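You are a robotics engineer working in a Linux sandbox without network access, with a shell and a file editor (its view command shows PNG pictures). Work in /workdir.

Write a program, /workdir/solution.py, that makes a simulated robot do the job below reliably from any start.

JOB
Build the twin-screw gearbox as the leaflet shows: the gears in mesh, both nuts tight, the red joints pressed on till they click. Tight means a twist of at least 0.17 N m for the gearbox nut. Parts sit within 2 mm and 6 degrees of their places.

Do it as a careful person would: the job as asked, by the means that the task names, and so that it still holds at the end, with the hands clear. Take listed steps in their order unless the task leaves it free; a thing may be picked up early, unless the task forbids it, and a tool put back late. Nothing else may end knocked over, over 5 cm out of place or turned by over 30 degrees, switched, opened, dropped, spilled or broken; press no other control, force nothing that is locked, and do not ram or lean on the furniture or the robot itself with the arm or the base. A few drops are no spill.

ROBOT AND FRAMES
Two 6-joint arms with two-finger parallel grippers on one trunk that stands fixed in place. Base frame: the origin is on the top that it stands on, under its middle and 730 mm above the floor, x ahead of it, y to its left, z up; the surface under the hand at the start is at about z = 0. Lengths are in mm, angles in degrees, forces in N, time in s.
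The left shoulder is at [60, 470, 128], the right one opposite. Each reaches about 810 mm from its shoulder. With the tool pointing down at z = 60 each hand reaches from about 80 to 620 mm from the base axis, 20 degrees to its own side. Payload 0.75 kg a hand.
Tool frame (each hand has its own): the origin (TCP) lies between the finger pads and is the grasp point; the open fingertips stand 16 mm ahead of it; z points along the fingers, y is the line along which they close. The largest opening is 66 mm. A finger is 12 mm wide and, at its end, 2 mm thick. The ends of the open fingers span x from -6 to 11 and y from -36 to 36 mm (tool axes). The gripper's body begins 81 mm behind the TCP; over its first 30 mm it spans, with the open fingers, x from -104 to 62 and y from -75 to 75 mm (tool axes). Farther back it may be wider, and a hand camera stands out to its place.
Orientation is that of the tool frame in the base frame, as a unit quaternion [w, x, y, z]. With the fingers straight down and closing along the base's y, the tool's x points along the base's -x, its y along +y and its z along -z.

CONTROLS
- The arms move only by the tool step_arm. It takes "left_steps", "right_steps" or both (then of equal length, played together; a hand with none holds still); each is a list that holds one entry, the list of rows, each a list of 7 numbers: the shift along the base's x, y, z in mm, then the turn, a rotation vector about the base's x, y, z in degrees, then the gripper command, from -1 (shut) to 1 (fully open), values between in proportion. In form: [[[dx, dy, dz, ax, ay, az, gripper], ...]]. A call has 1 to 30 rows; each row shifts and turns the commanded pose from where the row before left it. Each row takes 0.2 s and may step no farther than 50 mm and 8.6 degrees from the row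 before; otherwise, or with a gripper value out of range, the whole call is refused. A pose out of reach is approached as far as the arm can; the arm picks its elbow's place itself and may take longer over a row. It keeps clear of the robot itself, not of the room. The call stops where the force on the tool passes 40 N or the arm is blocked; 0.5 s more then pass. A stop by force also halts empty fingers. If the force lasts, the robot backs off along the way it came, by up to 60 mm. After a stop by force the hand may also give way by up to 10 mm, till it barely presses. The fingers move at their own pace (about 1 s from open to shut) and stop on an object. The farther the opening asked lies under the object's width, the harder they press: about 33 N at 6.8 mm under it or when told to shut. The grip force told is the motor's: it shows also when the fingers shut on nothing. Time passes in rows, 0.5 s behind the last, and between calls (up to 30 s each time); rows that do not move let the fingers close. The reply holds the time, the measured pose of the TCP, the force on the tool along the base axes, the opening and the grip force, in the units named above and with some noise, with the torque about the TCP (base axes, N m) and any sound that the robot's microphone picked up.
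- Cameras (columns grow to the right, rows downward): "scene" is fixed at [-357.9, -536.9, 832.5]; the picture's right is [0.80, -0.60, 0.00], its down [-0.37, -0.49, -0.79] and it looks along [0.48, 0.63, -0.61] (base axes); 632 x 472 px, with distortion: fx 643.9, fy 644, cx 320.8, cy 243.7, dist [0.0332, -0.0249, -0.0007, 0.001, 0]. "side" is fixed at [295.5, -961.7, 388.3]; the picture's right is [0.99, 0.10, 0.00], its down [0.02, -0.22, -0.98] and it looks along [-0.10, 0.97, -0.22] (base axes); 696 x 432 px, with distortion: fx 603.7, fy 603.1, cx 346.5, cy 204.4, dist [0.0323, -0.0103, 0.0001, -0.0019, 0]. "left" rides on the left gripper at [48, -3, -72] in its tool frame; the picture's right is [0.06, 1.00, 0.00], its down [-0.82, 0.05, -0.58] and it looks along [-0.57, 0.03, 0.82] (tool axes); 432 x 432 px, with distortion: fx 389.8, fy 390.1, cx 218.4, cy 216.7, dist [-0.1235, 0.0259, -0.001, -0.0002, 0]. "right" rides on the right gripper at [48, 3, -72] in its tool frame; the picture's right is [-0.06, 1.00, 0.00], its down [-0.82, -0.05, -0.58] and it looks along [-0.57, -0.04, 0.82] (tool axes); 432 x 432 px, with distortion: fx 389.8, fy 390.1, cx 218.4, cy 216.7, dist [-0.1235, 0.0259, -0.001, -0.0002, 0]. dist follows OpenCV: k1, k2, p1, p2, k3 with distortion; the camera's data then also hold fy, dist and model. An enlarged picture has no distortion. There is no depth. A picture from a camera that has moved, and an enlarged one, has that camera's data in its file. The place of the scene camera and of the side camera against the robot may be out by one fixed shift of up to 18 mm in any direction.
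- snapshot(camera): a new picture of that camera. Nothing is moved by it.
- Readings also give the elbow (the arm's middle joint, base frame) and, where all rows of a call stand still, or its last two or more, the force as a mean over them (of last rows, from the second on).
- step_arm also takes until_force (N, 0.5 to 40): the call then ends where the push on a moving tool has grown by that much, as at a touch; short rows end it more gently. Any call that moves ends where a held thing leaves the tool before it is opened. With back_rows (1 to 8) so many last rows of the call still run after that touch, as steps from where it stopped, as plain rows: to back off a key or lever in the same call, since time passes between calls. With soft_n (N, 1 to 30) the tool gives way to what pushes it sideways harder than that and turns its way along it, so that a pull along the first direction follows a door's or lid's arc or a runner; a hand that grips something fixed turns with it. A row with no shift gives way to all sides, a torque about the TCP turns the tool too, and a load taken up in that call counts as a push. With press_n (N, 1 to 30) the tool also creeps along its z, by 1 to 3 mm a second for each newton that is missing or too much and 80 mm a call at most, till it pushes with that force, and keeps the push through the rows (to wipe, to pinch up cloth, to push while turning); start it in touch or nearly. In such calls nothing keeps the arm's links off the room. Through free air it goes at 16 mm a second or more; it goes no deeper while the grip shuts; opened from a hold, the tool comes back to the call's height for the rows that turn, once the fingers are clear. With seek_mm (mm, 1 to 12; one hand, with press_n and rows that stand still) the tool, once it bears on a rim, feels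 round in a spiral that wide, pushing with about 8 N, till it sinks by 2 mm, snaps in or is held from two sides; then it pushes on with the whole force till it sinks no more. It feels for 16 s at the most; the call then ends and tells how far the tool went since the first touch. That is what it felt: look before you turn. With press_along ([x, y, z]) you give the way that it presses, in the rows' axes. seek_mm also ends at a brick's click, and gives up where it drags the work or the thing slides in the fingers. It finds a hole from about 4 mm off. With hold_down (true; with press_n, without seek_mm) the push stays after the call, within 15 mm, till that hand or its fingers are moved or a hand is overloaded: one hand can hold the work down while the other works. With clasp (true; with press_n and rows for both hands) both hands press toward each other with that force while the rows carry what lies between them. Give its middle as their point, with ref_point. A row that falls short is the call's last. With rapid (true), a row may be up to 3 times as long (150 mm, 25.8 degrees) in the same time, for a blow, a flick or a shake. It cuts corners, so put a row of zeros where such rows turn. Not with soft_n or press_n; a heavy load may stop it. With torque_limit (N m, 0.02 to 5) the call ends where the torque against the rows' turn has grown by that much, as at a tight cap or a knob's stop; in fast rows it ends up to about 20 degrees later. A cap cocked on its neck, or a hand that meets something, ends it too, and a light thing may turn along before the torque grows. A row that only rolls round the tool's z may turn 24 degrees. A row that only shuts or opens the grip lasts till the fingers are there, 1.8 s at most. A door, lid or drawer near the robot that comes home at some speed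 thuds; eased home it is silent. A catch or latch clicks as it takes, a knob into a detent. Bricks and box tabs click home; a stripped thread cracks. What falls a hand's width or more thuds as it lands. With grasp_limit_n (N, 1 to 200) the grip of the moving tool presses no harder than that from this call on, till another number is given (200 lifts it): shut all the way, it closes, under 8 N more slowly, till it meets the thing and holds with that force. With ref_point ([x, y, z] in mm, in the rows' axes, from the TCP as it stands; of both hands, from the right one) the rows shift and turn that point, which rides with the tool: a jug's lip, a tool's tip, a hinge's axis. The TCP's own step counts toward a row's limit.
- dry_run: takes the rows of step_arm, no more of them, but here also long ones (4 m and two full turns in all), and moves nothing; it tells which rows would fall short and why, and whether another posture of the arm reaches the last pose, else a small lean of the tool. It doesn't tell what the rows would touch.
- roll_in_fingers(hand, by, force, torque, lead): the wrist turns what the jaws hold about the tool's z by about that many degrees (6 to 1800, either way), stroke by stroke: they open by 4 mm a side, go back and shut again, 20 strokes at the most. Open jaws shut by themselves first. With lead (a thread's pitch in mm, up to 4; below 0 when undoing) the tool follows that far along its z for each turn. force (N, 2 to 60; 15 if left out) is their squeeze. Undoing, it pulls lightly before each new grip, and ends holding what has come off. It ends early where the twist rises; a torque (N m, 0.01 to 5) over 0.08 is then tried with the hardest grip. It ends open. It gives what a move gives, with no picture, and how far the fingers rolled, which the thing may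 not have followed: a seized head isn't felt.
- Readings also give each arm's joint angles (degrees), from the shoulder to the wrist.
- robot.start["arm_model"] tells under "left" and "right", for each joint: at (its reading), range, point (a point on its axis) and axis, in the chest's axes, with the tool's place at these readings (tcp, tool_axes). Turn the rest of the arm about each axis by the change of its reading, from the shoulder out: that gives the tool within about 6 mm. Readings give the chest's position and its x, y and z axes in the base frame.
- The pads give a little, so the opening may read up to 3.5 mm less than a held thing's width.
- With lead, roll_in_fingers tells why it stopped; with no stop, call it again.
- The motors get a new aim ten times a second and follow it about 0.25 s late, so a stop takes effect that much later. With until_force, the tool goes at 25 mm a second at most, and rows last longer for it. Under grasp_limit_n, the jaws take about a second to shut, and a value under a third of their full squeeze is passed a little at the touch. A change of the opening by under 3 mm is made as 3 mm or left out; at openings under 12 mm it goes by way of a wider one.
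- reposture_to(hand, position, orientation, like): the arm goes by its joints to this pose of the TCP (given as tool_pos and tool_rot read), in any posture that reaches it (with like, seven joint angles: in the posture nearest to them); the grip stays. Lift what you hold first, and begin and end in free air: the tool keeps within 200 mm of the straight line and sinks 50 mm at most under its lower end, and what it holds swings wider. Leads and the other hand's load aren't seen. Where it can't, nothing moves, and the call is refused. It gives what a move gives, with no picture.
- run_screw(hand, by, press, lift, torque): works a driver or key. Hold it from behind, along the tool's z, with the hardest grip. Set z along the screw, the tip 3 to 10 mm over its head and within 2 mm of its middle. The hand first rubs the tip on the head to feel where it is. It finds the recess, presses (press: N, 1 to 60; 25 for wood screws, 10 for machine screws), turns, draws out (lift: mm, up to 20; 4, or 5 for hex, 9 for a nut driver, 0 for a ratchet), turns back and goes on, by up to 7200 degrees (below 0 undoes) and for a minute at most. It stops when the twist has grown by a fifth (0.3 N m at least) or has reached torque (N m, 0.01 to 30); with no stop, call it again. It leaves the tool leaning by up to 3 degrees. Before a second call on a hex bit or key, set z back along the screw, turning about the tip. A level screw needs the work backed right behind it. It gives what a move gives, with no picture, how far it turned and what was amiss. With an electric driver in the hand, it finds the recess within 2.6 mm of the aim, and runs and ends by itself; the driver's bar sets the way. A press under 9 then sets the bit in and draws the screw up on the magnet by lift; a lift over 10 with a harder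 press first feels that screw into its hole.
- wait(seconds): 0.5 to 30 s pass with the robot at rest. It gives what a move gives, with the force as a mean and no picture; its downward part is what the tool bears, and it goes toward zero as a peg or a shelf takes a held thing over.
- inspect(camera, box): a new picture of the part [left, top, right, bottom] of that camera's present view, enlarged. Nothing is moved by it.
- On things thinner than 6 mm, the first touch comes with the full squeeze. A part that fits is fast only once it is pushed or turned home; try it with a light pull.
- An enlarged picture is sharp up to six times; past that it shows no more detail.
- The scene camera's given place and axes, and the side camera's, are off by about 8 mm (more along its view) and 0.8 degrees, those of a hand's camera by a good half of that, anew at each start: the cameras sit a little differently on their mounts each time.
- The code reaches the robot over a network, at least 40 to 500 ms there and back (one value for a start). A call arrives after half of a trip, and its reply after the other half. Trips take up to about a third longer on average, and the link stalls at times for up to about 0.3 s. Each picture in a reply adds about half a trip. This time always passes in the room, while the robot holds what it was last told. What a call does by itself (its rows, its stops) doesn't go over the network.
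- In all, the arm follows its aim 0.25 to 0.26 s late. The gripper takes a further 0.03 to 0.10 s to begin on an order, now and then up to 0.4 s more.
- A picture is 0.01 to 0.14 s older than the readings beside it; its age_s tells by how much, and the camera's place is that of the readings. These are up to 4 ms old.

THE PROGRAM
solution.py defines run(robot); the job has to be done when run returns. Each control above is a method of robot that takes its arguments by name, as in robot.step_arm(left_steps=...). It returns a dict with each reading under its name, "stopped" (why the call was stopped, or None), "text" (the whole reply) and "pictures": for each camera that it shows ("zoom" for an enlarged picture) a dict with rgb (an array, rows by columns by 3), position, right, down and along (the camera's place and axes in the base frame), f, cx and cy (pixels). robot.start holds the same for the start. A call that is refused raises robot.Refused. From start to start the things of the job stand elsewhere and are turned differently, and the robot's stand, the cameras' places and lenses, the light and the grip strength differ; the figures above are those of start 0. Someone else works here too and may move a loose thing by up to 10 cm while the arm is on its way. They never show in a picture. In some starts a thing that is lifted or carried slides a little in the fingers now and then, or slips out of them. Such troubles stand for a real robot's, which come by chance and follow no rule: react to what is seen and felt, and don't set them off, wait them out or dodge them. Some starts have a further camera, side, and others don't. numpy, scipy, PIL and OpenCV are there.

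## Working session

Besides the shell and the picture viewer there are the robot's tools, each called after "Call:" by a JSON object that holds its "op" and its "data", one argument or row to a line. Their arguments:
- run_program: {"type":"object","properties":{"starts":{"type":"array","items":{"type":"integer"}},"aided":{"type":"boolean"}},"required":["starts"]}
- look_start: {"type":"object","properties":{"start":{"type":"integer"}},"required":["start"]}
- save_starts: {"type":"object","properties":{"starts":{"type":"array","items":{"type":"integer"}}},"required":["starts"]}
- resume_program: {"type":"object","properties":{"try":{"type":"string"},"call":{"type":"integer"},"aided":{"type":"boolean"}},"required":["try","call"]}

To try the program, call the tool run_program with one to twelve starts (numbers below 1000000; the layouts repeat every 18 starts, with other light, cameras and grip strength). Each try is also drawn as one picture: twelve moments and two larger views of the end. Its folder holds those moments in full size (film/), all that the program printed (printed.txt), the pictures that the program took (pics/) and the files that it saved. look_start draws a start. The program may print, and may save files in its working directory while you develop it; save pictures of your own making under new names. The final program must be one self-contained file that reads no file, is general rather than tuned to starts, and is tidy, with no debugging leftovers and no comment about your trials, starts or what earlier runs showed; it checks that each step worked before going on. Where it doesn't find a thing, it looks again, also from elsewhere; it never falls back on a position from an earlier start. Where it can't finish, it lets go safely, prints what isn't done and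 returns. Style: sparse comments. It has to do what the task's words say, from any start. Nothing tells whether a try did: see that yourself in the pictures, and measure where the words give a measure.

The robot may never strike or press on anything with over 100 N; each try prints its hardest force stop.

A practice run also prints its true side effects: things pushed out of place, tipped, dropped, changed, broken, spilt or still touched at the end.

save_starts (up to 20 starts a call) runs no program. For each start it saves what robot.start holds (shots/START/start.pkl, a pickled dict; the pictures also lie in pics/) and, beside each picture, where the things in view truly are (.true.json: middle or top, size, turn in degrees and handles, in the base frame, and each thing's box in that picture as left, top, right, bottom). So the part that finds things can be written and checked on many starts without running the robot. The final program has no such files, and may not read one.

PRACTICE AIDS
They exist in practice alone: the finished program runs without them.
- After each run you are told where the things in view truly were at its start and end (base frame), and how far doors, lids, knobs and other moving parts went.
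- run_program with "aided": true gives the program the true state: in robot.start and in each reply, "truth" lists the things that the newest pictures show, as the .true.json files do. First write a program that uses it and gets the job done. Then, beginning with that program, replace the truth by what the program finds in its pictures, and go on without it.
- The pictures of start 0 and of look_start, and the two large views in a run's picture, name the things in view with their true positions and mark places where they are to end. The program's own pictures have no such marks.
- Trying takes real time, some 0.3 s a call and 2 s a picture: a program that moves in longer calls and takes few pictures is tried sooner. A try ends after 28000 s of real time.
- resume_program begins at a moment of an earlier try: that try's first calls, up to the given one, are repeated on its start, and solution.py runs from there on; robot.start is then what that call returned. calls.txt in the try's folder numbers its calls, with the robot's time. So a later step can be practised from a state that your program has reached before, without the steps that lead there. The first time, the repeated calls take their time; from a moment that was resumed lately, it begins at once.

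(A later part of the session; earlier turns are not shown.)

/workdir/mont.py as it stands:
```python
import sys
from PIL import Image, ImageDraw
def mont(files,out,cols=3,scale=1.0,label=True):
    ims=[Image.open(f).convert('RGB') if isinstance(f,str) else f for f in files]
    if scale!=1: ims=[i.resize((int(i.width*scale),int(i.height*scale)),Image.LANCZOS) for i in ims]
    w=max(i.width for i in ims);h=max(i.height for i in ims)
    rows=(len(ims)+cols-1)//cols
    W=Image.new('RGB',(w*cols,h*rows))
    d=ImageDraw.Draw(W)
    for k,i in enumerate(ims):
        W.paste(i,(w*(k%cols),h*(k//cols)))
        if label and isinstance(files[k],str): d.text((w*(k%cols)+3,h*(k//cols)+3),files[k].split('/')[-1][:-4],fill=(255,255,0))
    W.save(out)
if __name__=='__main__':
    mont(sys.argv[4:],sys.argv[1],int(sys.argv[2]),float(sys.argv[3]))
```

View /workdir/pics/m.png

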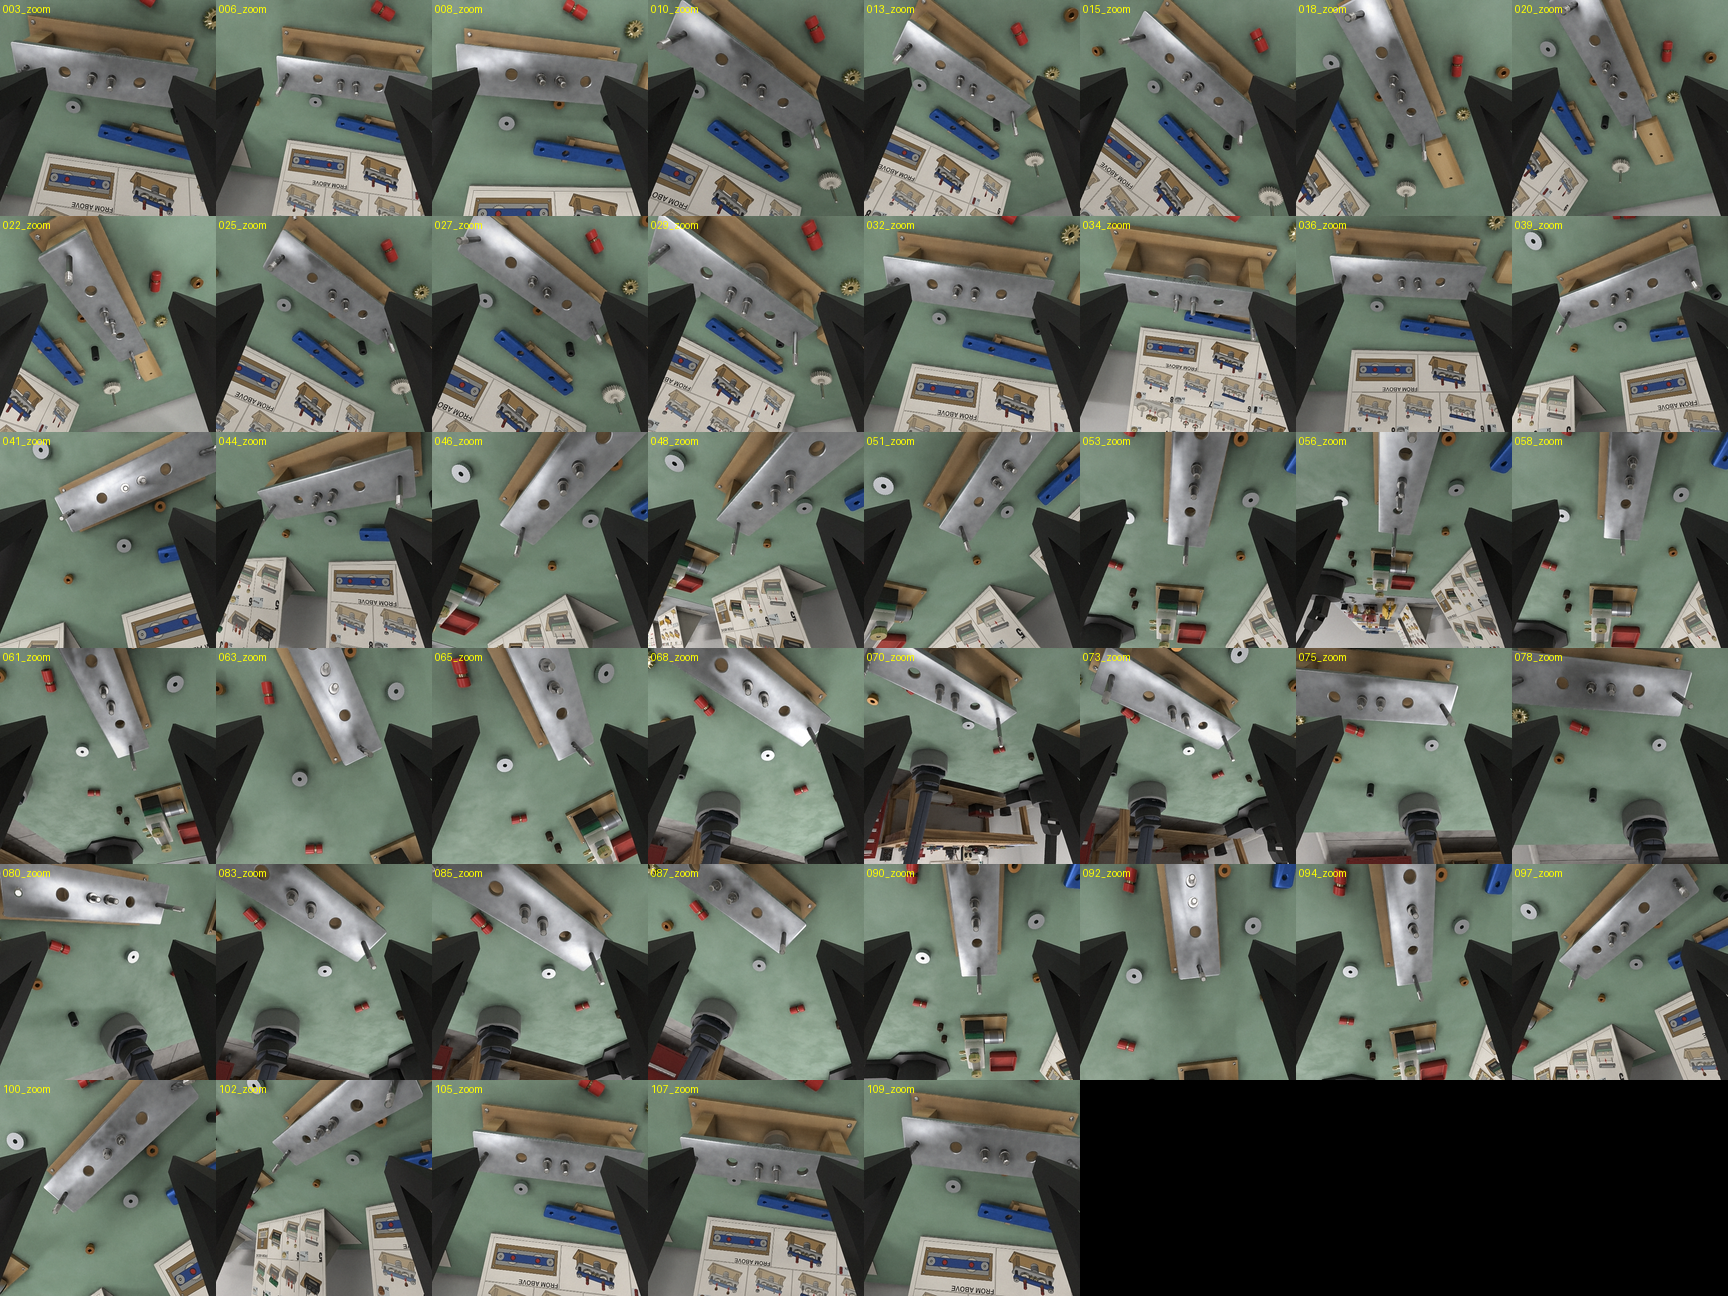

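```bash
cd /workdir; cat > v0.py <<'E'
import numpy as np, cv2, pickle
from scipy.spatial.transform import Rotation as Rot
from scipy.ndimage import map_coordinates
def q2R(q): return Rot.from_quat([q[1],q[2],q[3],q[0]]).as_matrix()
class V:
    def __init__(s,p):
        s.rgb=p['rgb']; s.f=p['f']; s.c=np.array([p['cx'],p['cy']])
        R=np.array([p['right'],p['down'],p['along']]).T; u,_,vt=np.linalg.svd(R); s.R=u@vt; s.t=np.array(p['position'],float)
        s.R0=s.R.copy(); s.t0=s.t.copy()
        s.im=s.rgb.astype(np.float32)
    def proj(s,P):
        q=(P-s.t)@s.R; return q[...,:2]/q[...,2:]*s.f+s.c
    def tensor(s,sig):
        im=cv2.GaussianBlur(s.im,(0,0),0.8); im=np.sqrt(im+8)*22
        gx=cv2.Sobel(im,cv2.CV_32F,1,0)/8; gy=cv2.Sobel(im,cv2.CV_32F,0,1)/8
        J=np.dstack([(gx*gx).sum(2),(gx*gy).sum(2),(gy*gy).sum(2)])
        tr=J[...,0]+J[...,2]; J/= (tr+40)[...,None]
        return cv2.GaussianBlur(J,(0,0),sig)
def circle(c,r,n=24):
    a=np.linspace(0,2*np.pi,n,endpoint=False)
    return np.c_[c[0]+r*np.cos(a),c[1]+r*np.sin(a),np.full(n,c[2])],np.c_[-np.sin(a),np.cos(a),0*a]
def seg(a,b,n):
    a=np.array(a,float);b=np.array(b,float);t=(np.arange(n)+.5)/n
    return a+np.outer(t,b-a),np.tile((b-a)/np.linalg.norm(b-a),(n,1))
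def sil(c,r,z0,z1,eye,n):
    d=eye[:2]-c[:2];D=np.linalg.norm(d);a0=np.arctan2(d[1],d[0]);da=np.arccos(min(1,r/D))
    o=[]
    for a in (a0-da,a0+da):
        x,y=c[0]+r*np.cos(a),c[1]+r*np.sin(a); o.append(seg([x,y,z0],[x,y,z1],n))
    return o
def hidden(P,eye,boxes,cyls,m=0.3):
    d=eye-P; out=np.zeros(len(P),bool); d=np.where(abs(d)<1e-9,1e-9,d)
    for lo,hi in boxes:
        t0=(np.array(lo)+m-P)/d;t1=(np.array(hi)-m-P)/d
        a=np.minimum(t0,t1).max(1);b=np.maximum(t0,t1).min(1); out|=(a<b)&(b>0)&(a<1)
    for x,y,r,z0,z1 in cyls:
        p=P[:,:2]-[x,y];A=(d[:,:2]**2).sum(1);B=(p*d[:,:2]).sum(1);C=(p*p).sum(1)-(r-m)**2
        disc=B*B-A*C;sq=np.sqrt(np.maximum(disc,0))
        ta=(z0+m-P[:,2])/d[:,2];tb=(z1-m-P[:,2])/d[:,2]
        a=np.maximum((-B-sq)/A,np.minimum(ta,tb));b=np.minimum((-B+sq)/A,np.maximum(ta,tb))
        out|=(disc>0)&(a<b)&(b>0)&(a<1)
    return out
G0=dict(L=97,W=25,H=70,hy=42,hr=6.3,py=10.5,cr=5,cz=78,pr=3,pz=92,sy=84,sr=3,sz=118,wl=107,ww=35,wz=7,th=6)
def base(g,eye):
    E=[];L,W,H=g['L'],g['W'],g['H']
    for s in (-1,1):
        E.append(seg([s*W,-L+4,H],[s*W,L-4,H],40));E.append(seg([-W+4,s*L,H],[W-4,s*L,H],14))
        E.append(circle([0,s*g['hy'],H],g['hr']))
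        c=np.array([0,s*g['py']]);E.append(circle([*c,g['cz']],g['cr'],16));E.append(circle([*c,g['pz']],g['pr']-.5,10))
        E+=sil(c,g['cr'],H,g['cz'],eye,3)+sil(c,g['pr'],g['cz'],g['pz']-1,eye,5)
        c=np.array([0,s*g['sy']]);E.append(circle([*c,g['sz']],g['sr']-.5,10));E+=sil(c,g['sr'],H,g['sz']-15,eye,12);E.append(circle([*c,H],g['sr'],10))
        E.append(seg([s*g['ww'],-g['wl']+4,g['wz']],[s*g['ww'],g['wl']-4,g['wz']],20));E.append(seg([-g['ww']+4,s*g['wl'],g['wz']],[g['ww']-4,s*g['wl'],g['wz']],8))
    P=np.vstack([e[0] for e in E]);T=np.vstack([e[1] for e in E]);I=np.concatenate([[k]*len(e[0]) for k,e in enumerate(E)])
    boxes=[([-W,-L,H-g['th']],[W,L,H]),([-22,-95,0],[22,-78,H-1]),([-22,78,0],[22,95,H-1])]
    cyls=[(0,0,16,20,H-1)]
    for s in(-1,1): cyls+=[(0,s*g['py'],g['cr'],H-1,g['cz']),(0,s*g['py'],g['pr'],H,g['pz']),(0,s*g['sy'],g['sr'],H-1,g['sz'])]
    return P,T,I,~hidden(P,eye,boxes,cyls)
def move(v,x,c):
    R=Rot.from_rotvec(x[3:]).as_matrix(); v.t=c+R.T@(v.t-c-x[:3]); v.R=R.T@v.R
def normals(v,P,T):
    u=v.proj(P);t=v.proj(P+.1*T)-u;t/=np.linalg.norm(t,axis=1)[:,None]+1e-9
    return u,np.c_[-t[:,1],t[:,0]]
def fingers(v):
    m=(v.rgb.max(2)<62).astype(np.uint8);m=cv2.morphologyEx(m,cv2.MORPH_OPEN,np.ones((5,5)))
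    n,l=cv2.connectedComponents(m);ids=set(l[250:,2])|set(l[250:,-3]);ids.discard(0)
    return cv2.dilate(np.isin(l,list(ids)).astype(np.uint8),np.ones((7,7)))>0
def coarse(v,P,T,c,sd,mask,rng):
    u,n=normals(v,P,T);mu=np.zeros(6);C=np.diag(np.array(sd)**2);h,w=mask.shape
    for sig in (6,5,4,3,3,2,2,1.5,1):
        J=v.tensor(sig);J[mask]=J[~mask].mean(0)
        X=rng.multivariate_normal(mu,C,1500)
        Q=np.einsum('kij,nj->kni',Rot.from_rotvec(X[:,3:]).as_matrix(),P-c)+c+X[:,None,:3]
        U=np.rint(v.proj(Q)).astype(int);ok=(U[...,0]>=0)&(U[...,0]<w)&(U[...,1]>=0)&(U[...,1]<h)
        j=J[U[...,1].clip(0,h-1),U[...,0].clip(0,w-1)]
        a=n[:,0]**2-n[:,1]**2;s=((j[...,0]-j[...,2])*a+4*j[...,1]*n[:,0]*n[:,1])*ok
        b=np.argsort(-s.sum(1))[:25];mu=X[b[:8]].mean(0);C=np.cov(X[b].T)*1.2+C*0.1
    move(v,mu,c)
def search(v,P,T,L,mask):
    u,n=normals(v,P,T);s=np.arange(-L-1,L+1.01,.5);t=np.c_[n[:,1],-n[:,0]]
    im=cv2.GaussianBlur(np.sqrt(v.im+8)*22,(0,0),.7);pr=0
    for k in(-1,0,1):
        U=(u[:,None]+s[None,:,None]*n[:,None]+k*t[:,None]).astype(np.float32)
        pr=pr+cv2.remap(im,U[...,0],U[...,1],cv2.INTER_CUBIC,borderMode=cv2.BORDER_REPLICATE)/3
    g=np.linalg.norm(pr[:,2:]-pr[:,:-2],axis=2);s=s[1:-1]
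    pk=(g[:,1:-1]>=g[:,:-2])&(g[:,1:-1]>g[:,2:]);sc=np.where(pk,g[:,1:-1]*np.exp(-.5*(s[1:-1]/L)**2),0)
    k=sc.argmax(1)+1;i=np.arange(len(P));a,b,c=g[i,k-1],g[i,k],g[i,k+1]
    d=s[k]+.25*(a-c)/np.minimum(a-2*b+c,-1e-6)
    h,w=mask.shape;ui=np.rint(u).astype(int);ok=(ui[:,0]>2)&(ui[:,0]<w-3)&(ui[:,1]>2)&(ui[:,1]<h-3)
    ok&=~mask[ui[:,1].clip(0,h-1),ui[:,0].clip(0,w-1)]&(sc.max(1)>4)
    return u+d[:,None]*n,n,ok
def refine(v,g,B,mask):
    c=B+[0,0,70]
    for L in(4,3,2,2,1.5):
        P,T,I,vis=base(g,v.t-B);P=P+B
        q,n,ok=search(v,P,T,L,mask);ok&=vis
        for it in range(3):
            u=v.proj(P);r=((q-u)*n).sum(1);J=[]
            for k in range(6):
                x=np.zeros(6);x[k]=1e-4;J.append(((v.proj(P+x[:3]+np.cross(x[3:],P-c))-u)*n).sum(1)/1e-4)
            J=np.array(J).T;w=ok/(1+(r/(L/4))**2)
            move(v,np.linalg.solve((J.T*w)@J+1e-6*np.eye(6),(J.T*w)@r),c)
    return q,n,ok,r
def draw(v,P,z=2,col=(255,0,255),q=None):
    im=cv2.resize(v.rgb,None,fx=z,fy=z,interpolation=cv2.INTER_CUBIC)
    for u in v.proj(P): cv2.circle(im,tuple(np.rint((u+.5)*z-.5).astype(int).tolist()),1,col,-1)
    return im
E
cat > t2.py <<'E'
from v0 import *
from PIL import Image
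from mont import mont
log=pickle.load(open('runs/004_start0/log.pkl','rb'))
B=np.array([290,110,0.]);rng=np.random.default_rng(0);ims=[];vs=[]
for e in log:
    if e[0]!='pic':continue
    v=V(e[3]['pictures']['zoom']);v.r=e[4];m=fingers(v)
    P,T,I,vis=base(G0,v.t-B)
    coarse(v,P[vis]+B,T[vis],B+[0,0,70],[12,12,6,.04,.04,.04],m,rng)
    q,n,ok,r=refine(v,G0,B,m);v.m=m
    P,T,I,vis=base(G0,v.t-B)
    print(len(vs),(v.t-v.t0).round(1),Rot.from_matrix(v.R@v.R0.T).as_rotvec(degrees=True).round(2),ok.sum(),np.median(abs(r[ok])).round(2))
    ims.append(Image.fromarray(draw(v,P[vis]+B)).crop((0,0,864,560)));vs.append(v)
pickle.dump(vs,open('vs.pkl','wb'))
mont(ims[::8],'pics/m.png',2)
E
python3 t2.py
```

```text
0 [ 20.7 -16.3  12.9] [-2.73  9.02  4.67] 211 0.46
1 [-24.6  -5.6 -11.3] [-5.78 -3.49  2.25] 231 0.47
2 [-20.7  -2.8  -7.8] [-5.27 -4.44  3.04] 197 0.46
3 [17.2 -1.8 11.5] [-5.95  8.09  3.31] 251 0.39
4 [-24.8  -6.3  -9.4] [-5.01 -3.71  2.2 ] 272 0.53
5 [-21.2  -3.2  -4.6] [-5.88 -3.4   2.93] 244 0.44
6 [-3.4 -3.7  2.7] [-5.05  1.99  3.04] 282 0.4
7 [-16.7 -10.9 -14.5] [-2.55 -2.74  2.98] 265 0.54
8 [-10.1  -2.6  -5.5] [-4.23 -0.73  2.65] 288 0.51
9 [-25.8  -4.6  -7.1] [-5.12 -4.53  2.27] 253 0.6
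10 [-23.3  -4.1  -5.3] [-5.11 -4.6   2.78] 234 0.53
11 [-2.2 -5.1  8.7] [-5.72  4.57  2.41] 272 0.43
12 [ 26.4 -15.5  14.1] [-2.77 10.    4.12] 217 0.45
13 [-9.1 -6.8  5.8] [-5.63  4.73  1.68] 222 0.34
14 [22.7 -7.9 17.8] [-4.9   9.43  2.65] 257 0.67
15 [14.9 -1.8  5.6] [-6.63  6.75  3.08] 274 0.49
16 [ 0.4 -1.6 -9. ] [-5.01  2.01  3.22] 299 0.33
17 [ 0.6 -8.9  3.7] [-5.76  3.27  3.84] 276 0.37
18 [ 20.  -18.2   4.9] [-2.23 10.09  5.07] 194 0.47
19 [-8.4 -5.8 -8.5] [-7.56  0.85  3.03] 224 0.44
20 [ 3.1 -5.2  1.2] [-6.13  5.66  1.99] 212 0.38
21 [-5.6 -4.1 -8.8] [-6.28  2.08  3.37] 231 0.47
22 [-6.  -5.6 -7.4] [-5.91  0.88  4.62] 250 0.47
23 [  4.9 -24.9   9.4] [-0.05  4.84  3.04] 204 0.65
24 [-18.6 -10.9   0.5] [-3.8  -2.14  2.91] 210 0.53
25 [-22.1   3.  -16.9] [-7.05 -2.43  0.78] 194 0.43
26 [-16.8   3.6 -20.8] [-9.62 -0.27  1.  ] 197 0.46
27 [-26.2  -4.6  -1. ] [-5.32 -4.22  2.47] 193 0.43
28 [-18.2  -2.5   3.6] [-4.22 -3.52  4.01] 263 0.36
29 [-14.3   0.7  -3.2] [-5.61 -1.63  4.16] 314 0.56
30 [-36.1  -6.5   5.6] [-4.28 -6.4   2.26] 216 0.42
31 [-56.6  -4.9  -0.2] [ -4.97 -11.3    1.78] 252 0.52
32 [-9.   2.9 -5. ] [-6.99  1.55  2.97] 283 0.56
33 [-29.1  -1.8  -1.2] [-5.85 -4.9   3.02] 205 0.53
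34 [-15.    1.   -7.6] [-6.53 -0.75  4.22] 230 0.56
35 [-15.6  -8.6  10.2] [-7.07 -3.12  1.29] 214 0.46
36 [-12.7  -1.9 -10. ] [-6.95 -0.13  3.38] 238 0.63
37 [ -4.2  -0.3 -12.6] [-5.82  2.15  1.3 ] 208 0.38
38 [-12.5  -2.  -17.5] [-8.17  0.29  2.02] 222 0.33
39 [27.6 -5.3  3.4] [-5.81 10.07  3.62] 265 0.35
40 [13.1 -4.7 -8.2] [-4.93  5.96  3.22] 263 0.43
41 [-4.1 -4.9 -8.4] [-6.41  0.14  4.39] 272 0.52
42 [-22.6  -5.4  -9.4] [-5.75 -4.02  2.71] 206 0.45
43 [-20.6  -4.8 -12. ] [-6.41 -3.    1.86] 170 0.47
44 [-23.2  -8.1  -8.2] [-4.77 -4.68  2.91] 202 0.75
```

View /workdir/pics/m.png

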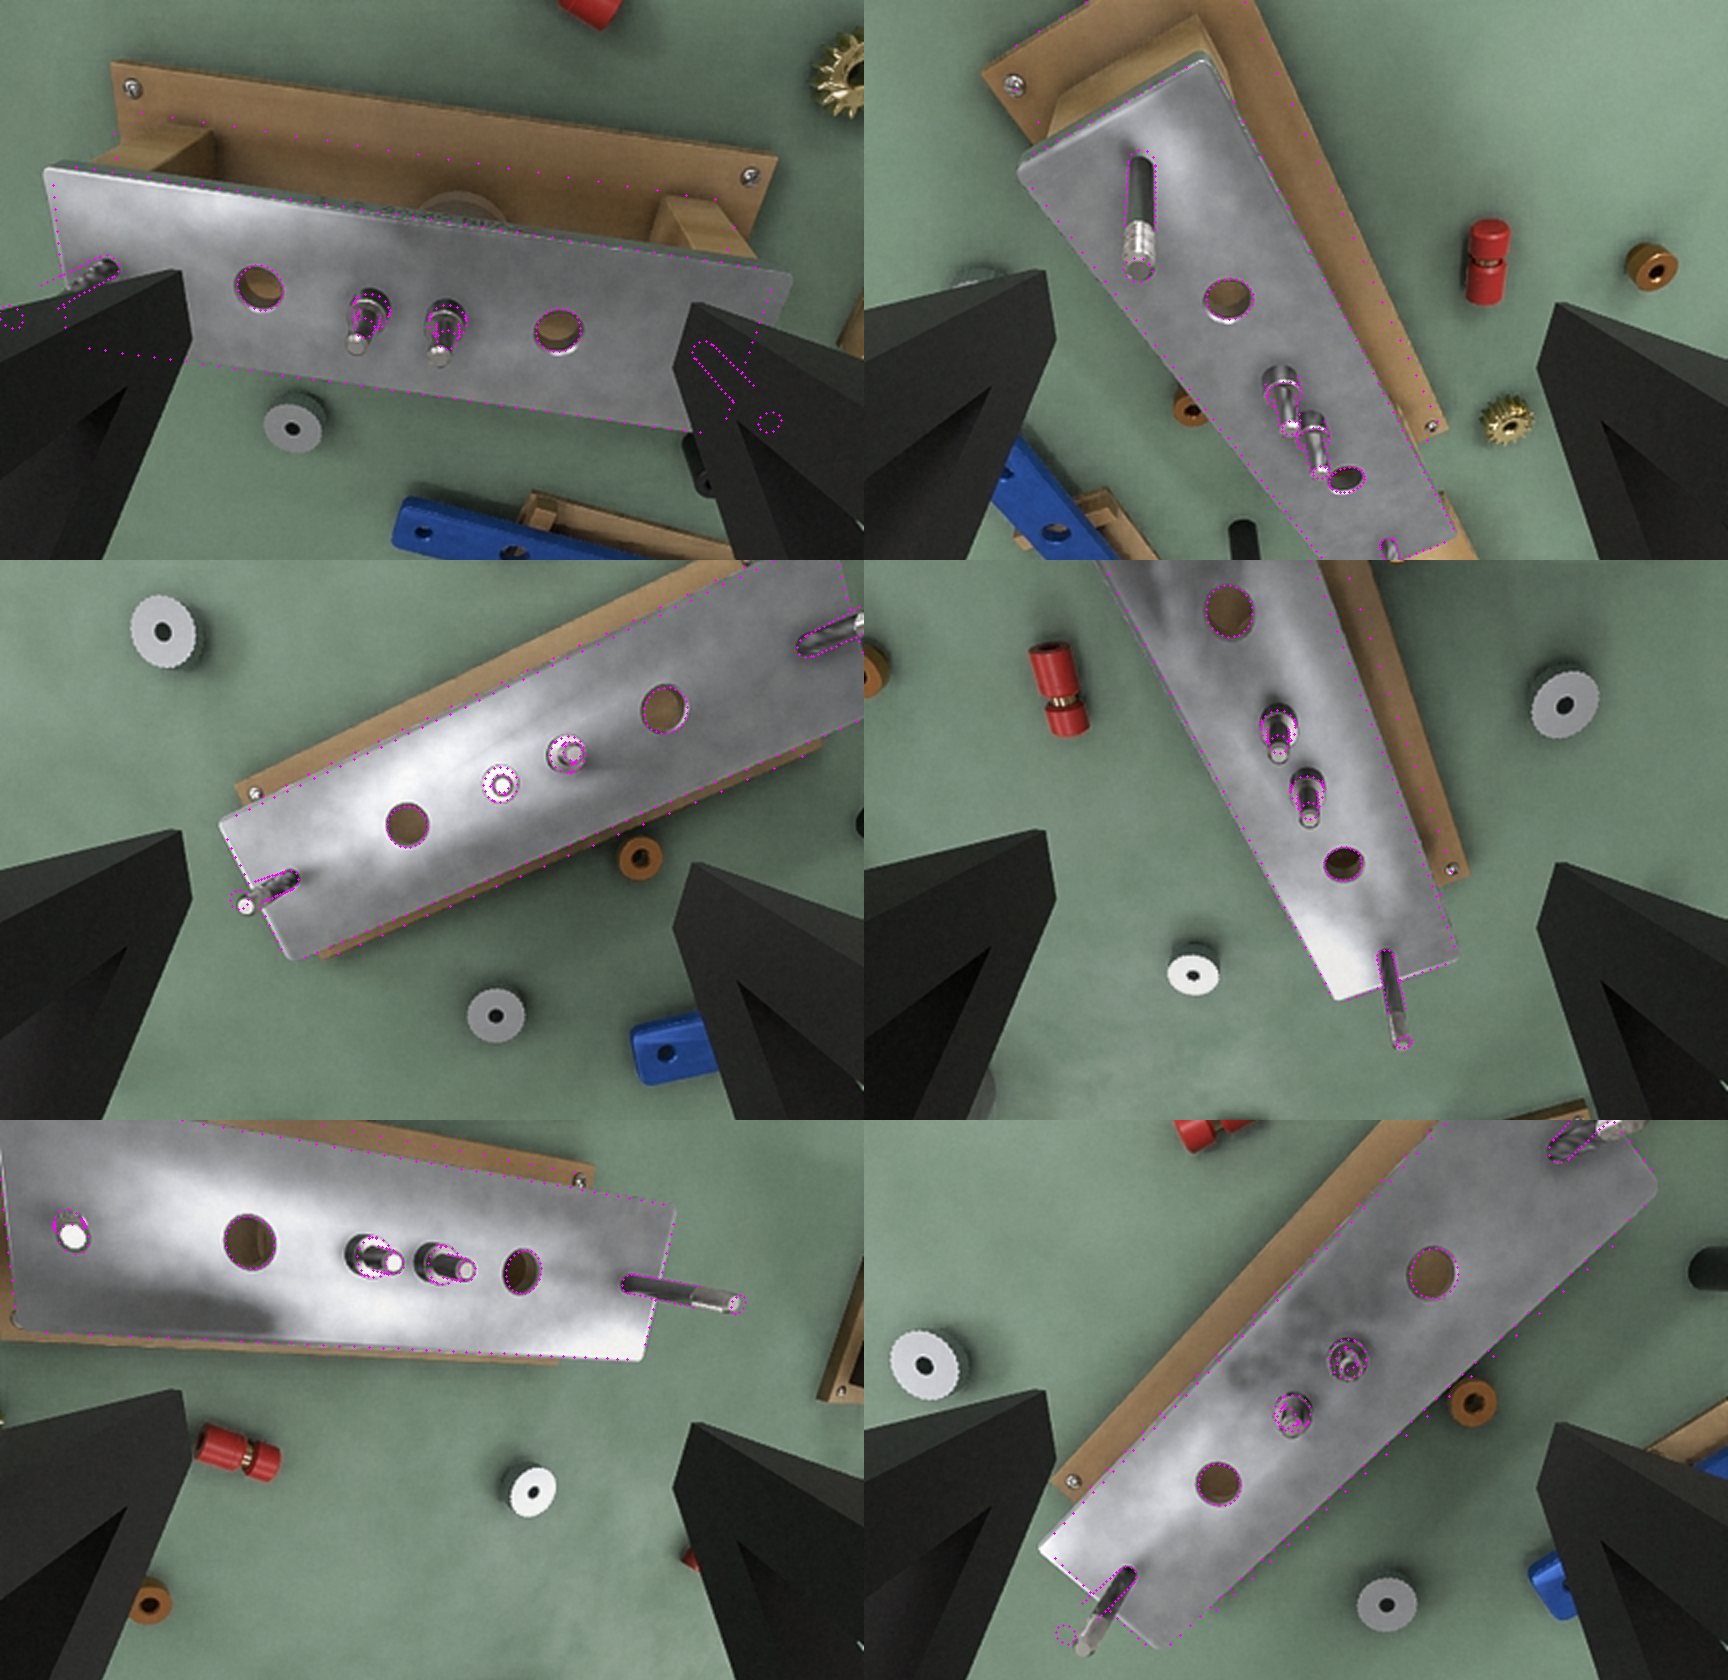

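```bash
cd /workdir; cat > t3.py <<'E'
from v0 import *
from scipy.optimize import least_squares
vs=pickle.load(open('vs.pkl','rb'))
obs={0:dict(s__=(132,88),s_p=(751,176),hm=(259,287),hp=(558,331),pm=(355,346),pp=(438,357),n2=(292,429)),
8:dict(s__=(150,85),s_p=(567,427),hm=(364,299),hp=(482,478),tm=(274,268),pm=(426,430),pp=(456,472),b2=(792,272),g1=(646,427)),
16:dict(s__=(255,233),hm=(407,265),hp=(664,148),pm=(502,225),pp=(574,193),tm=(246,346),n1=(163,72),n2=(496,456),b1=(641,299)),
24:dict(hp=(365,51),hm=(479,304),pp=(414,193),pm=(445,260),tm=(538,484),sp_=(588,309),n2=(703,145),n1=(329,416)),
32:dict(tp=(73,116),tm=(734,182),hp=(250,122),hm=(521,151),pp=(394,142),pm=(466,149),sp_=(579,62),n1=(534,372),b2=(150,485)),
40:dict(hp=(568,152),hm=(354,365),pp=(484,241),pm=(429,297),tm=(219,527),s__=(210,361),n1=(60,245),n2=(522,486),b1=(609,284))}
fix=dict(n1=(191,6,13),n2=(381,62,13),b1=(341,140,15),b2=(151,178,15),g1=(224,231,11))
names='bx by yaw H hy py pz sy sz sxm sxp sy2 wz'.split();x0=[290,110,0,70,42,10.5,92,84,118,-35,25,100,8]
def pts(x):
    g=dict(zip(names,x));d=dict(hm=(0,-g['hy'],g['H']),hp=(0,g['hy'],g['H']),pm=(0,-g['py'],g['pz']),pp=(0,g['py'],g['pz']),tm=(0,-g['sy'],g['sz']),tp=(0,g['sy'],g['sz']),s__=(g['sxm'],-g['sy2'],g['wz']),s_p=(g['sxm'],g['sy2'],g['wz']),sp_=(g['sxp'],-g['sy2'],g['wz']))
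    R=Rot.from_euler('z',g['yaw'],degrees=True)
    return {**{k:R.apply(v)+[g['bx'],g['by'],0] for k,v in d.items()},**{k:np.array(v,float) for k,v in fix.items()}}
def res(x):
    P=pts(x);r=[]
    for j,(i,o) in enumerate(obs.items()):
        v=vs[i];y=x[len(names)+6*j:][:6];v.t=v.t0+y[:3];v.R=Rot.from_rotvec(y[3:],degrees=True).as_matrix()@v.R0
        for k,u in o.items(): r+=list(v.proj(P[k])-((np.array(u)+.5)/2-.5))
    return np.array(r)
s=least_squares(res,np.r_[x0,np.zeros(36)],loss='soft_l1')
print(dict(zip(names,s.x.round(2).tolist())));print(s.x[len(names):].reshape(-1,6).round(2));print(s.fun.round(1))
for i in obs: print(vs[i].r['left_joint angles'],vs[i].f,vs[i].c)
E
python3 t3.py
```

```text
{'bx': 289.81, 'by': 109.41, 'yaw': -0.03, 'H': 72.52, 'hy': 42.07, 'py': 10.37, 'pz': 97.4, 'sy': 84.44, 'sz': 120.51, 'sxm': -32.38, 'sxp': 32.47, 'sy2': 99.81, 'wz': 9.72}
[[ -9.91  -6.82  -0.5   -5.59  -0.53   3.3 ]
 [-11.52   0.65  32.7   -9.14   4.51  -1.89]
 [-12.09  -3.25  -4.22  -4.88  -1.17   2.92]
 [-11.52  -4.59  -3.09  -5.75  -0.04   2.93]
 [-10.39  -0.74   3.98  -5.78   1.12   2.83]
 [-10.36  -6.85  -4.59  -4.71  -0.65   2.83]]
[  0.4  -0.1  -0.6   0.1  -0.9  -0.2   0.9  -0.4  -0.    0.   -0.    0.5
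   0.3   0.   86.9 -21.6   0.3   4.   -2.    7.3   1.8  -0.2  -0.6   1.3
  -0.2  -2.    1.2  -2.4 -15.4  -0.6  -0.2   1.8   1.    0.9   0.1  -0.3
  -0.3   0.2   0.5   0.   -0.1   0.   -0.3  -0.   -0.3  -0.6   0.1   0.3
  -0.2  -0.5  -0.1   0.1   0.5  -0.3   0.1   0.3  -0.1  -0.7  -0.1   0.6
  -0.1   0.   -0.2   0.    0.1  -0.1  -0.4  -0.2  -0.8  -0.1   0.2   0.1
   0.   -0.    0.4   0.1   0.3   0.3  -0.   -0.1   0.3  -0.1  -0.1   0.1
  -0.4  -0.7   0.2  -1.9   1.7   1.7  -0.3   2.7  -0.4  -1.4   0.1   0.7
  -0.3   0.    0.5   0.3  -0.2  -0.4]
[59.6, 7.0, 0.0, 90.2, -0.4, 83.5, 59.5] 360.1 [218.4 216.1]
[64.7, 43.9, 0.0, 32.1, -3.0, 119.3, 122.2] 360.1 [218.4 216.1]
[53.1, 37.6, 0.0, 35.8, 9.5, 124.7, 27.3] 360.1 [218.4 216.1]
[51.5, 10.0, 0.0, 79.4, 0.5, 91.9, -68.6] 360.1 [218.4 216.1]
[53.8, -10.3, 0.0, 108.5, 1.7, 61.1, -124.8] 360.1 [218.4 216.1]
[56.1, 26.8, 0.0, 58.5, 0.2, 113.2, 5.8] 360.1 [218.4 216.1]
```

```bash
cd /workdir; cat > t4.py <<'E'
import v0
from v0 import *
from PIL import Image
from mont import mont
vs=pickle.load(open('vs.pkl','rb'))
g=dict(L=98,W=25,H=72,hy=42,hr=6.3,py=10.5,cr=5,cz=81,pr=3,pz=97,sy=84,sr=3,sz=120,wl=106,ww=38.5,wz=10,th=6,n1x=-99,n1y=-104,n2x=91,n2y=-48,b1x=51,b1y=30,b2x=-139,b2y=68,nr=12.2,br=8.5,nz=13,bz=15)
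ob=v0.base
def base(g,eye):
    P,T,I,vis=ob(g,eye);E=[]
    for k,r,z in(('n1','nr','nz'),('n2','nr','nz'),('b1','br','bz'),('b2','br','bz')):
        E+=[circle([g[k+'x'],g[k+'y'],g[z]],g[r],20),circle([g[k+'x'],g[k+'y'],g[z]],3.1,10)]
    P2=np.vstack([e[0] for e in E]);T2=np.vstack([e[1] for e in E])
    v2=~hidden(P2,eye,[([-26,-99,65],[26,99,72]),([-22,-95,0],[22,-78,70]),([-22,78,0],[22,95,70])],[(0,0,16,20,70)])
    return np.vstack([P,P2]),np.vstack([T,T2]),np.r_[I,np.full(len(P2),99)],np.r_[vis,v2]
v0.base=base
B=np.array([290,110,0.]);rng=np.random.default_rng(0);c=B+[0,0,70]
for v in vs:
    v.t=v.t0+[-10.5,-4,-2];v.R=Rot.from_rotvec([-5.4,-.3,2.9],degrees=True).as_matrix()@v.R0
    P,T,I,vis=base(g,v.t-B)
    coarse(v,P[vis]+B,T[vis],c,[3,3,3,.01,.01,.01],v.m,rng);refine(v,g,B,v.m)
keys=[k for k in g if k not in('th','sy')]
for it in range(6):
    A=np.zeros((len(keys),)*2);b=np.zeros(len(keys))
    for v in vs:
        q,n,ok,r=refine(v,g,B,v.m);P=base(g,v.t-B)[0]+B;u=v.proj(P);r=((q-u)*n).sum(1);J=[]
        for k in range(6):
            x=np.zeros(6);x[k]=1e-4;J.append(((v.proj(P+x[:3]+np.cross(x[3:],P-c))-u)*n).sum(1)/1e-4)
        for k in keys: J.append(((v.proj(base({**g,k:g[k]+.01},v.t-B)[0]+B)-u)*n).sum(1)/.01)
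        J=np.array(J).T;w=ok/(1+(r/.5)**2);Hh=(J.T*w)@J;bb=(J.T*w)@r;iv=np.linalg.inv(Hh[:6,:6]+1e-6*np.eye(6))
        A+=Hh[6:,6:]-Hh[6:,:6]@iv@Hh[:6,6:];b+=bb[6:]-Hh[6:,:6]@iv@bb[:6];v.q=(ok.sum(),np.median(abs(r[ok])))
    pri=np.array([1e5 if k=='nz' else .1 for k in keys])
    d=np.linalg.solve(A+np.diag(pri),b)
    for k,x in zip(keys,d):g[k]+=x*1.3
print({k:round(float(x),2) for k,x in g.items()})
ims=[]
for i,v in enumerate(vs):
    print(i,(v.t-v.t0).round(1),Rot.from_matrix(v.R@v.R0.T).as_rotvec(degrees=True).round(2),v.q[0],v.q[1].round(2),v.r['left_joint angles'])
    P,T,I,vis=base(g,v.t-B);ims.append(Image.fromarray(draw(v,P[vis]+B)).crop((0,0,864,560)))
pickle.dump(vs,open('vs2.pkl','wb'))
mont(ims[1::12],'pics/m.png',2)
E
python3 t4.py
```

```text
{'L': 97.94, 'W': 25.99, 'H': 74.26, 'hy': 41.86, 'hr': 6.51, 'py': 10.49, 'cr': 5.44, 'cz': 81.92, 'pr': 2.76, 'pz': 98.84, 'sy': 84.0, 'sr': 2.76, 'sz': 122.61, 'wl': 108.09, 'ww': 39.94, 'wz': 8.72, 'th': 6.0, 'n1x': -98.89, 'n1y': -104.31, 'n2x': 91.21, 'n2y': -47.94, 'b1x': 51.64, 'b1y': 30.34, 'b2x': -139.22, 'b2y': 67.67, 'nr': 12.33, 'br': 8.4, 'nz': 13.0, 'bz': 14.72}
0 [-9.7 -6.2  2.9] [-5.56 -0.16  3.31] 272 0.33 [59.6, 7.0, 0.0, 90.2, -0.4, 83.5, 59.5]
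1 [-11.1  -5.8   4.8] [-5.7   0.9   2.57] 315 0.26 [69.3, 8.5, 0.0, 81.8, -6.2, 87.9, 69.2]
2 [-9.4 -2.6  0.6] [-5.27 -0.78  3.2 ] 288 0.32 [56.1, 27.3, 0.0, 60.0, 6.1, 108.3, 58.5]
3 [-8.8 -5.9  5.6] [-5.18  0.07  3.26] 333 0.34 [61.1, 13.4, 0.0, 81.7, -0.4, 86.7, 91.1]
4 [-10.4  -4.6   5.9] [-5.45  0.79  2.42] 387 0.26 [69.2, 13.2, 0.0, 75.4, -7.2, 93.8, 98.8]
5 [-8.5 -5.   8.3] [-5.37  0.6   3.43] 351 0.25 [60.7, -1.9, 0.0, 97.2, 2.3, 71.7, 89.7]
6 [-7.8 -4.5  6.3] [-4.92  0.52  3.02] 391 0.3 [61.9, 17.3, 0.0, 72.8, -0.8, 91.0, 121.7]
7 [-8.1 -3.4  6. ] [-5.18  0.67  2.47] 383 0.36 [65.0, 19.9, 0.0, 64.4, -5.2, 100.0, 124.2]
8 [-9.1 -2.8  3.1] [-4.72  0.2   2.38] 381 0.27 [64.7, 43.9, 0.0, 32.1, -3.0, 119.3, 122.2]
9 [-8.7 -4.4  5.8] [-5.33  0.26  2.88] 358 0.28 [62.9, 17.9, 0.0, 68.6, -1.0, 95.4, 92.9]
10 [-8.  -3.9  5.2] [-5.15 -0.32  3.31] 363 0.32 [56.3, 13.1, 0.0, 77.0, 4.8, 92.0, 86.5]
11 [-11.8  -6.    5.7] [-5.62  1.17  2.4 ] 304 0.27 [70.9, 7.5, 0.0, 93.0, -14.7, 79.0, 104.1]
12 [-10.1  -5.5   2.8] [-5.53 -0.11  3.15] 287 0.26 [60.1, 6.2, 0.0, 87.6, -0.5, 86.8, 60.2]
13 [-14.3  -7.2   4.8] [-5.62  2.93  1.68] 241 0.2 [82.4, 0.6, 0.0, 104.0, -28.2, 74.7, 89.4]
14 [-11.2  -5.2   2.4] [-5.72  0.44  2.05] 314 0.24 [68.7, 13.9, 0.0, 73.5, -10.4, 98.2, 67.0]
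15 [-11.8  -6.6   0.5] [-5.74 -0.19  3.1 ] 387 0.21 [59.5, 2.0, 0.0, 90.3, -0.4, 88.7, 29.5]
16 [-12.   -0.5  -3.2] [-5.36 -1.2   2.97] 419 0.23 [53.1, 37.6, 0.0, 35.8, 9.5, 124.7, 27.3]
17 [-11.1  -8.    3.3] [-5.88 -0.1   3.7 ] 340 0.18 [55.5, -10.9, 0.0, 110.0, 2.9, 66.1, 25.9]
18 [-12.4  -5.2  -2. ] [-6.18 -0.21  3.29] 309 0.21 [58.1, 11.2, 0.0, 84.6, 0.4, 84.5, -1.7]
19 [-12.7  -7.4   1. ] [-6.28  0.22  3.63] 305 0.23 [57.8, -3.7, 0.0, 107.4, 0.9, 62.0, -2.7]
20 [-12.9  -3.9  -3.4] [-6.45  1.02  1.52] 306 0.24 [72.6, 14.4, 0.0, 77.6, -17.7, 94.3, 12.1]
21 [-13.1  -4.5  -3.3] [-6.17 -0.37  3.32] 305 0.27 [54.5, 9.6, 0.0, 85.0, 0.4, 86.3, -35.6]
22 [-10.7  -4.5   0.7] [-5.53 -0.87  4.55] 340 0.23 [42.1, -6.2, 0.0, 108.5, 15.5, 66.9, -52.8]
23 [-12.9  -2.8  -4.3] [-6.55  0.    2.78] 293 0.18 [57.8, 11.1, 0.0, 79.2, -3.2, 92.0, -32.5]
24 [-12.3  -3.   -2.4] [-6.01 -0.25  3.06] 320 0.27 [51.5, 10.0, 0.0, 79.4, 0.5, 91.9, -68.6]
25 [-10.7   0.6  -6.7] [-6.37  0.92  1.05] 320 0.24 [71.4, 32.3, 0.0, 51.2, -23.1, 115.4, -55.7]
26 [-13.6  -3.1  -4.3] [-6.66  1.6   1.89] 279 0.19 [68.3, 7.3, 0.0, 91.7, -17.7, 78.7, -47.7]
27 [-11.6  -0.7  -1.2] [-6.08  0.24  3.12] 263 0.3 [53.2, 12.2, 0.0, 79.7, 0.4, 89.2, -96.9]
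28 [-9.7 -0.3  0.4] [-4.56 -0.7   4.31] 334 0.21 [36.8, 25.1, 0.0, 62.7, 21.7, 101.9, -110.3]
29 [-9.  -0.4  1.5] [-5.25 -0.55  3.74] 384 0.19 [40.4, 10.2, 0.0, 82.1, 11.8, 86.7, -110.7]
30 [-10.7   0.    1.9] [-5.64  0.41  2.89] 312 0.28 [54.1, 22.1, 0.0, 63.0, 0.6, 96.4, -125.7]
31 [-11.1  -0.1   1.6] [-5.98  0.88  2.69] 342 0.3 [58.6, 13.9, 0.0, 75.7, -4.8, 89.3, -121.4]
32 [-10.5  -0.2   4.3] [-5.92  1.08  3.  ] 372 0.28 [53.8, -10.3, 0.0, 108.5, 1.7, 61.1, -124.8]
33 [-11.7  -0.7  -0.5] [-6.04  0.33  3.18] 277 0.22 [54.4, 17.1, 0.0, 74.8, 0.5, 89.5, -96.0]
34 [-11.4  -0.9   0.1] [-5.7  -0.15  3.64] 284 0.28 [49.9, 15.2, 0.0, 80.0, 5.0, 87.6, -100.1]
35 [-11.4  -0.5  14.4] [-8.85 -2.05  2.45] 293 0.26 [57.1, 43.5, 0.0, 28.5, -3.3, 125.3, -94.9]
36 [-13.   -4.1  -2.7] [-6.06 -0.32  3.18] 329 0.22 [53.5, 8.8, 0.0, 83.8, 0.1, 88.1, -46.8]
37 [-11.6   1.8  -7.5] [-6.48  0.04  1.35] 319 0.23 [66.5, 38.3, 0.0, 39.4, -16.8, 121.9, -40.7]
38 [-13.2  -3.8  -3.9] [-6.61  0.52  2.37] 342 0.22 [61.5, 4.8, 0.0, 90.3, -10.3, 83.9, -37.5]
39 [-12.3  -5.3  -1.8] [-6.09 -0.5   3.03] 392 0.19 [56.5, 2.4, 0.0, 89.9, -1.6, 88.1, 6.2]
40 [-12.3  -1.2  -5. ] [-5.88 -1.09  2.75] 390 0.2 [56.1, 26.8, 0.0, 58.5, 0.2, 113.2, 5.8]
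41 [-9.6 -6.9  2.1] [-5.07 -1.08  4.76] 365 0.21 [42.3, -6.9, 0.0, 105.8, 18.0, 71.3, -9.6]
42 [-10.3  -5.8   3.3] [-5.6   0.19  3.03] 283 0.31 [63.3, 11.6, 0.0, 81.3, -1.6, 88.8, 63.2]
43 [-12.4  -7.    4.2] [-5.81  1.14  2.44] 244 0.24 [71.6, 7.1, 0.0, 92.3, -13.4, 79.4, 74.0]
44 [-9.9 -5.3  2.6] [-5.58 -0.19  3.11] 274 0.28 [60.5, 16.7, 0.0, 75.9, -0.4, 91.5, 60.5]
```

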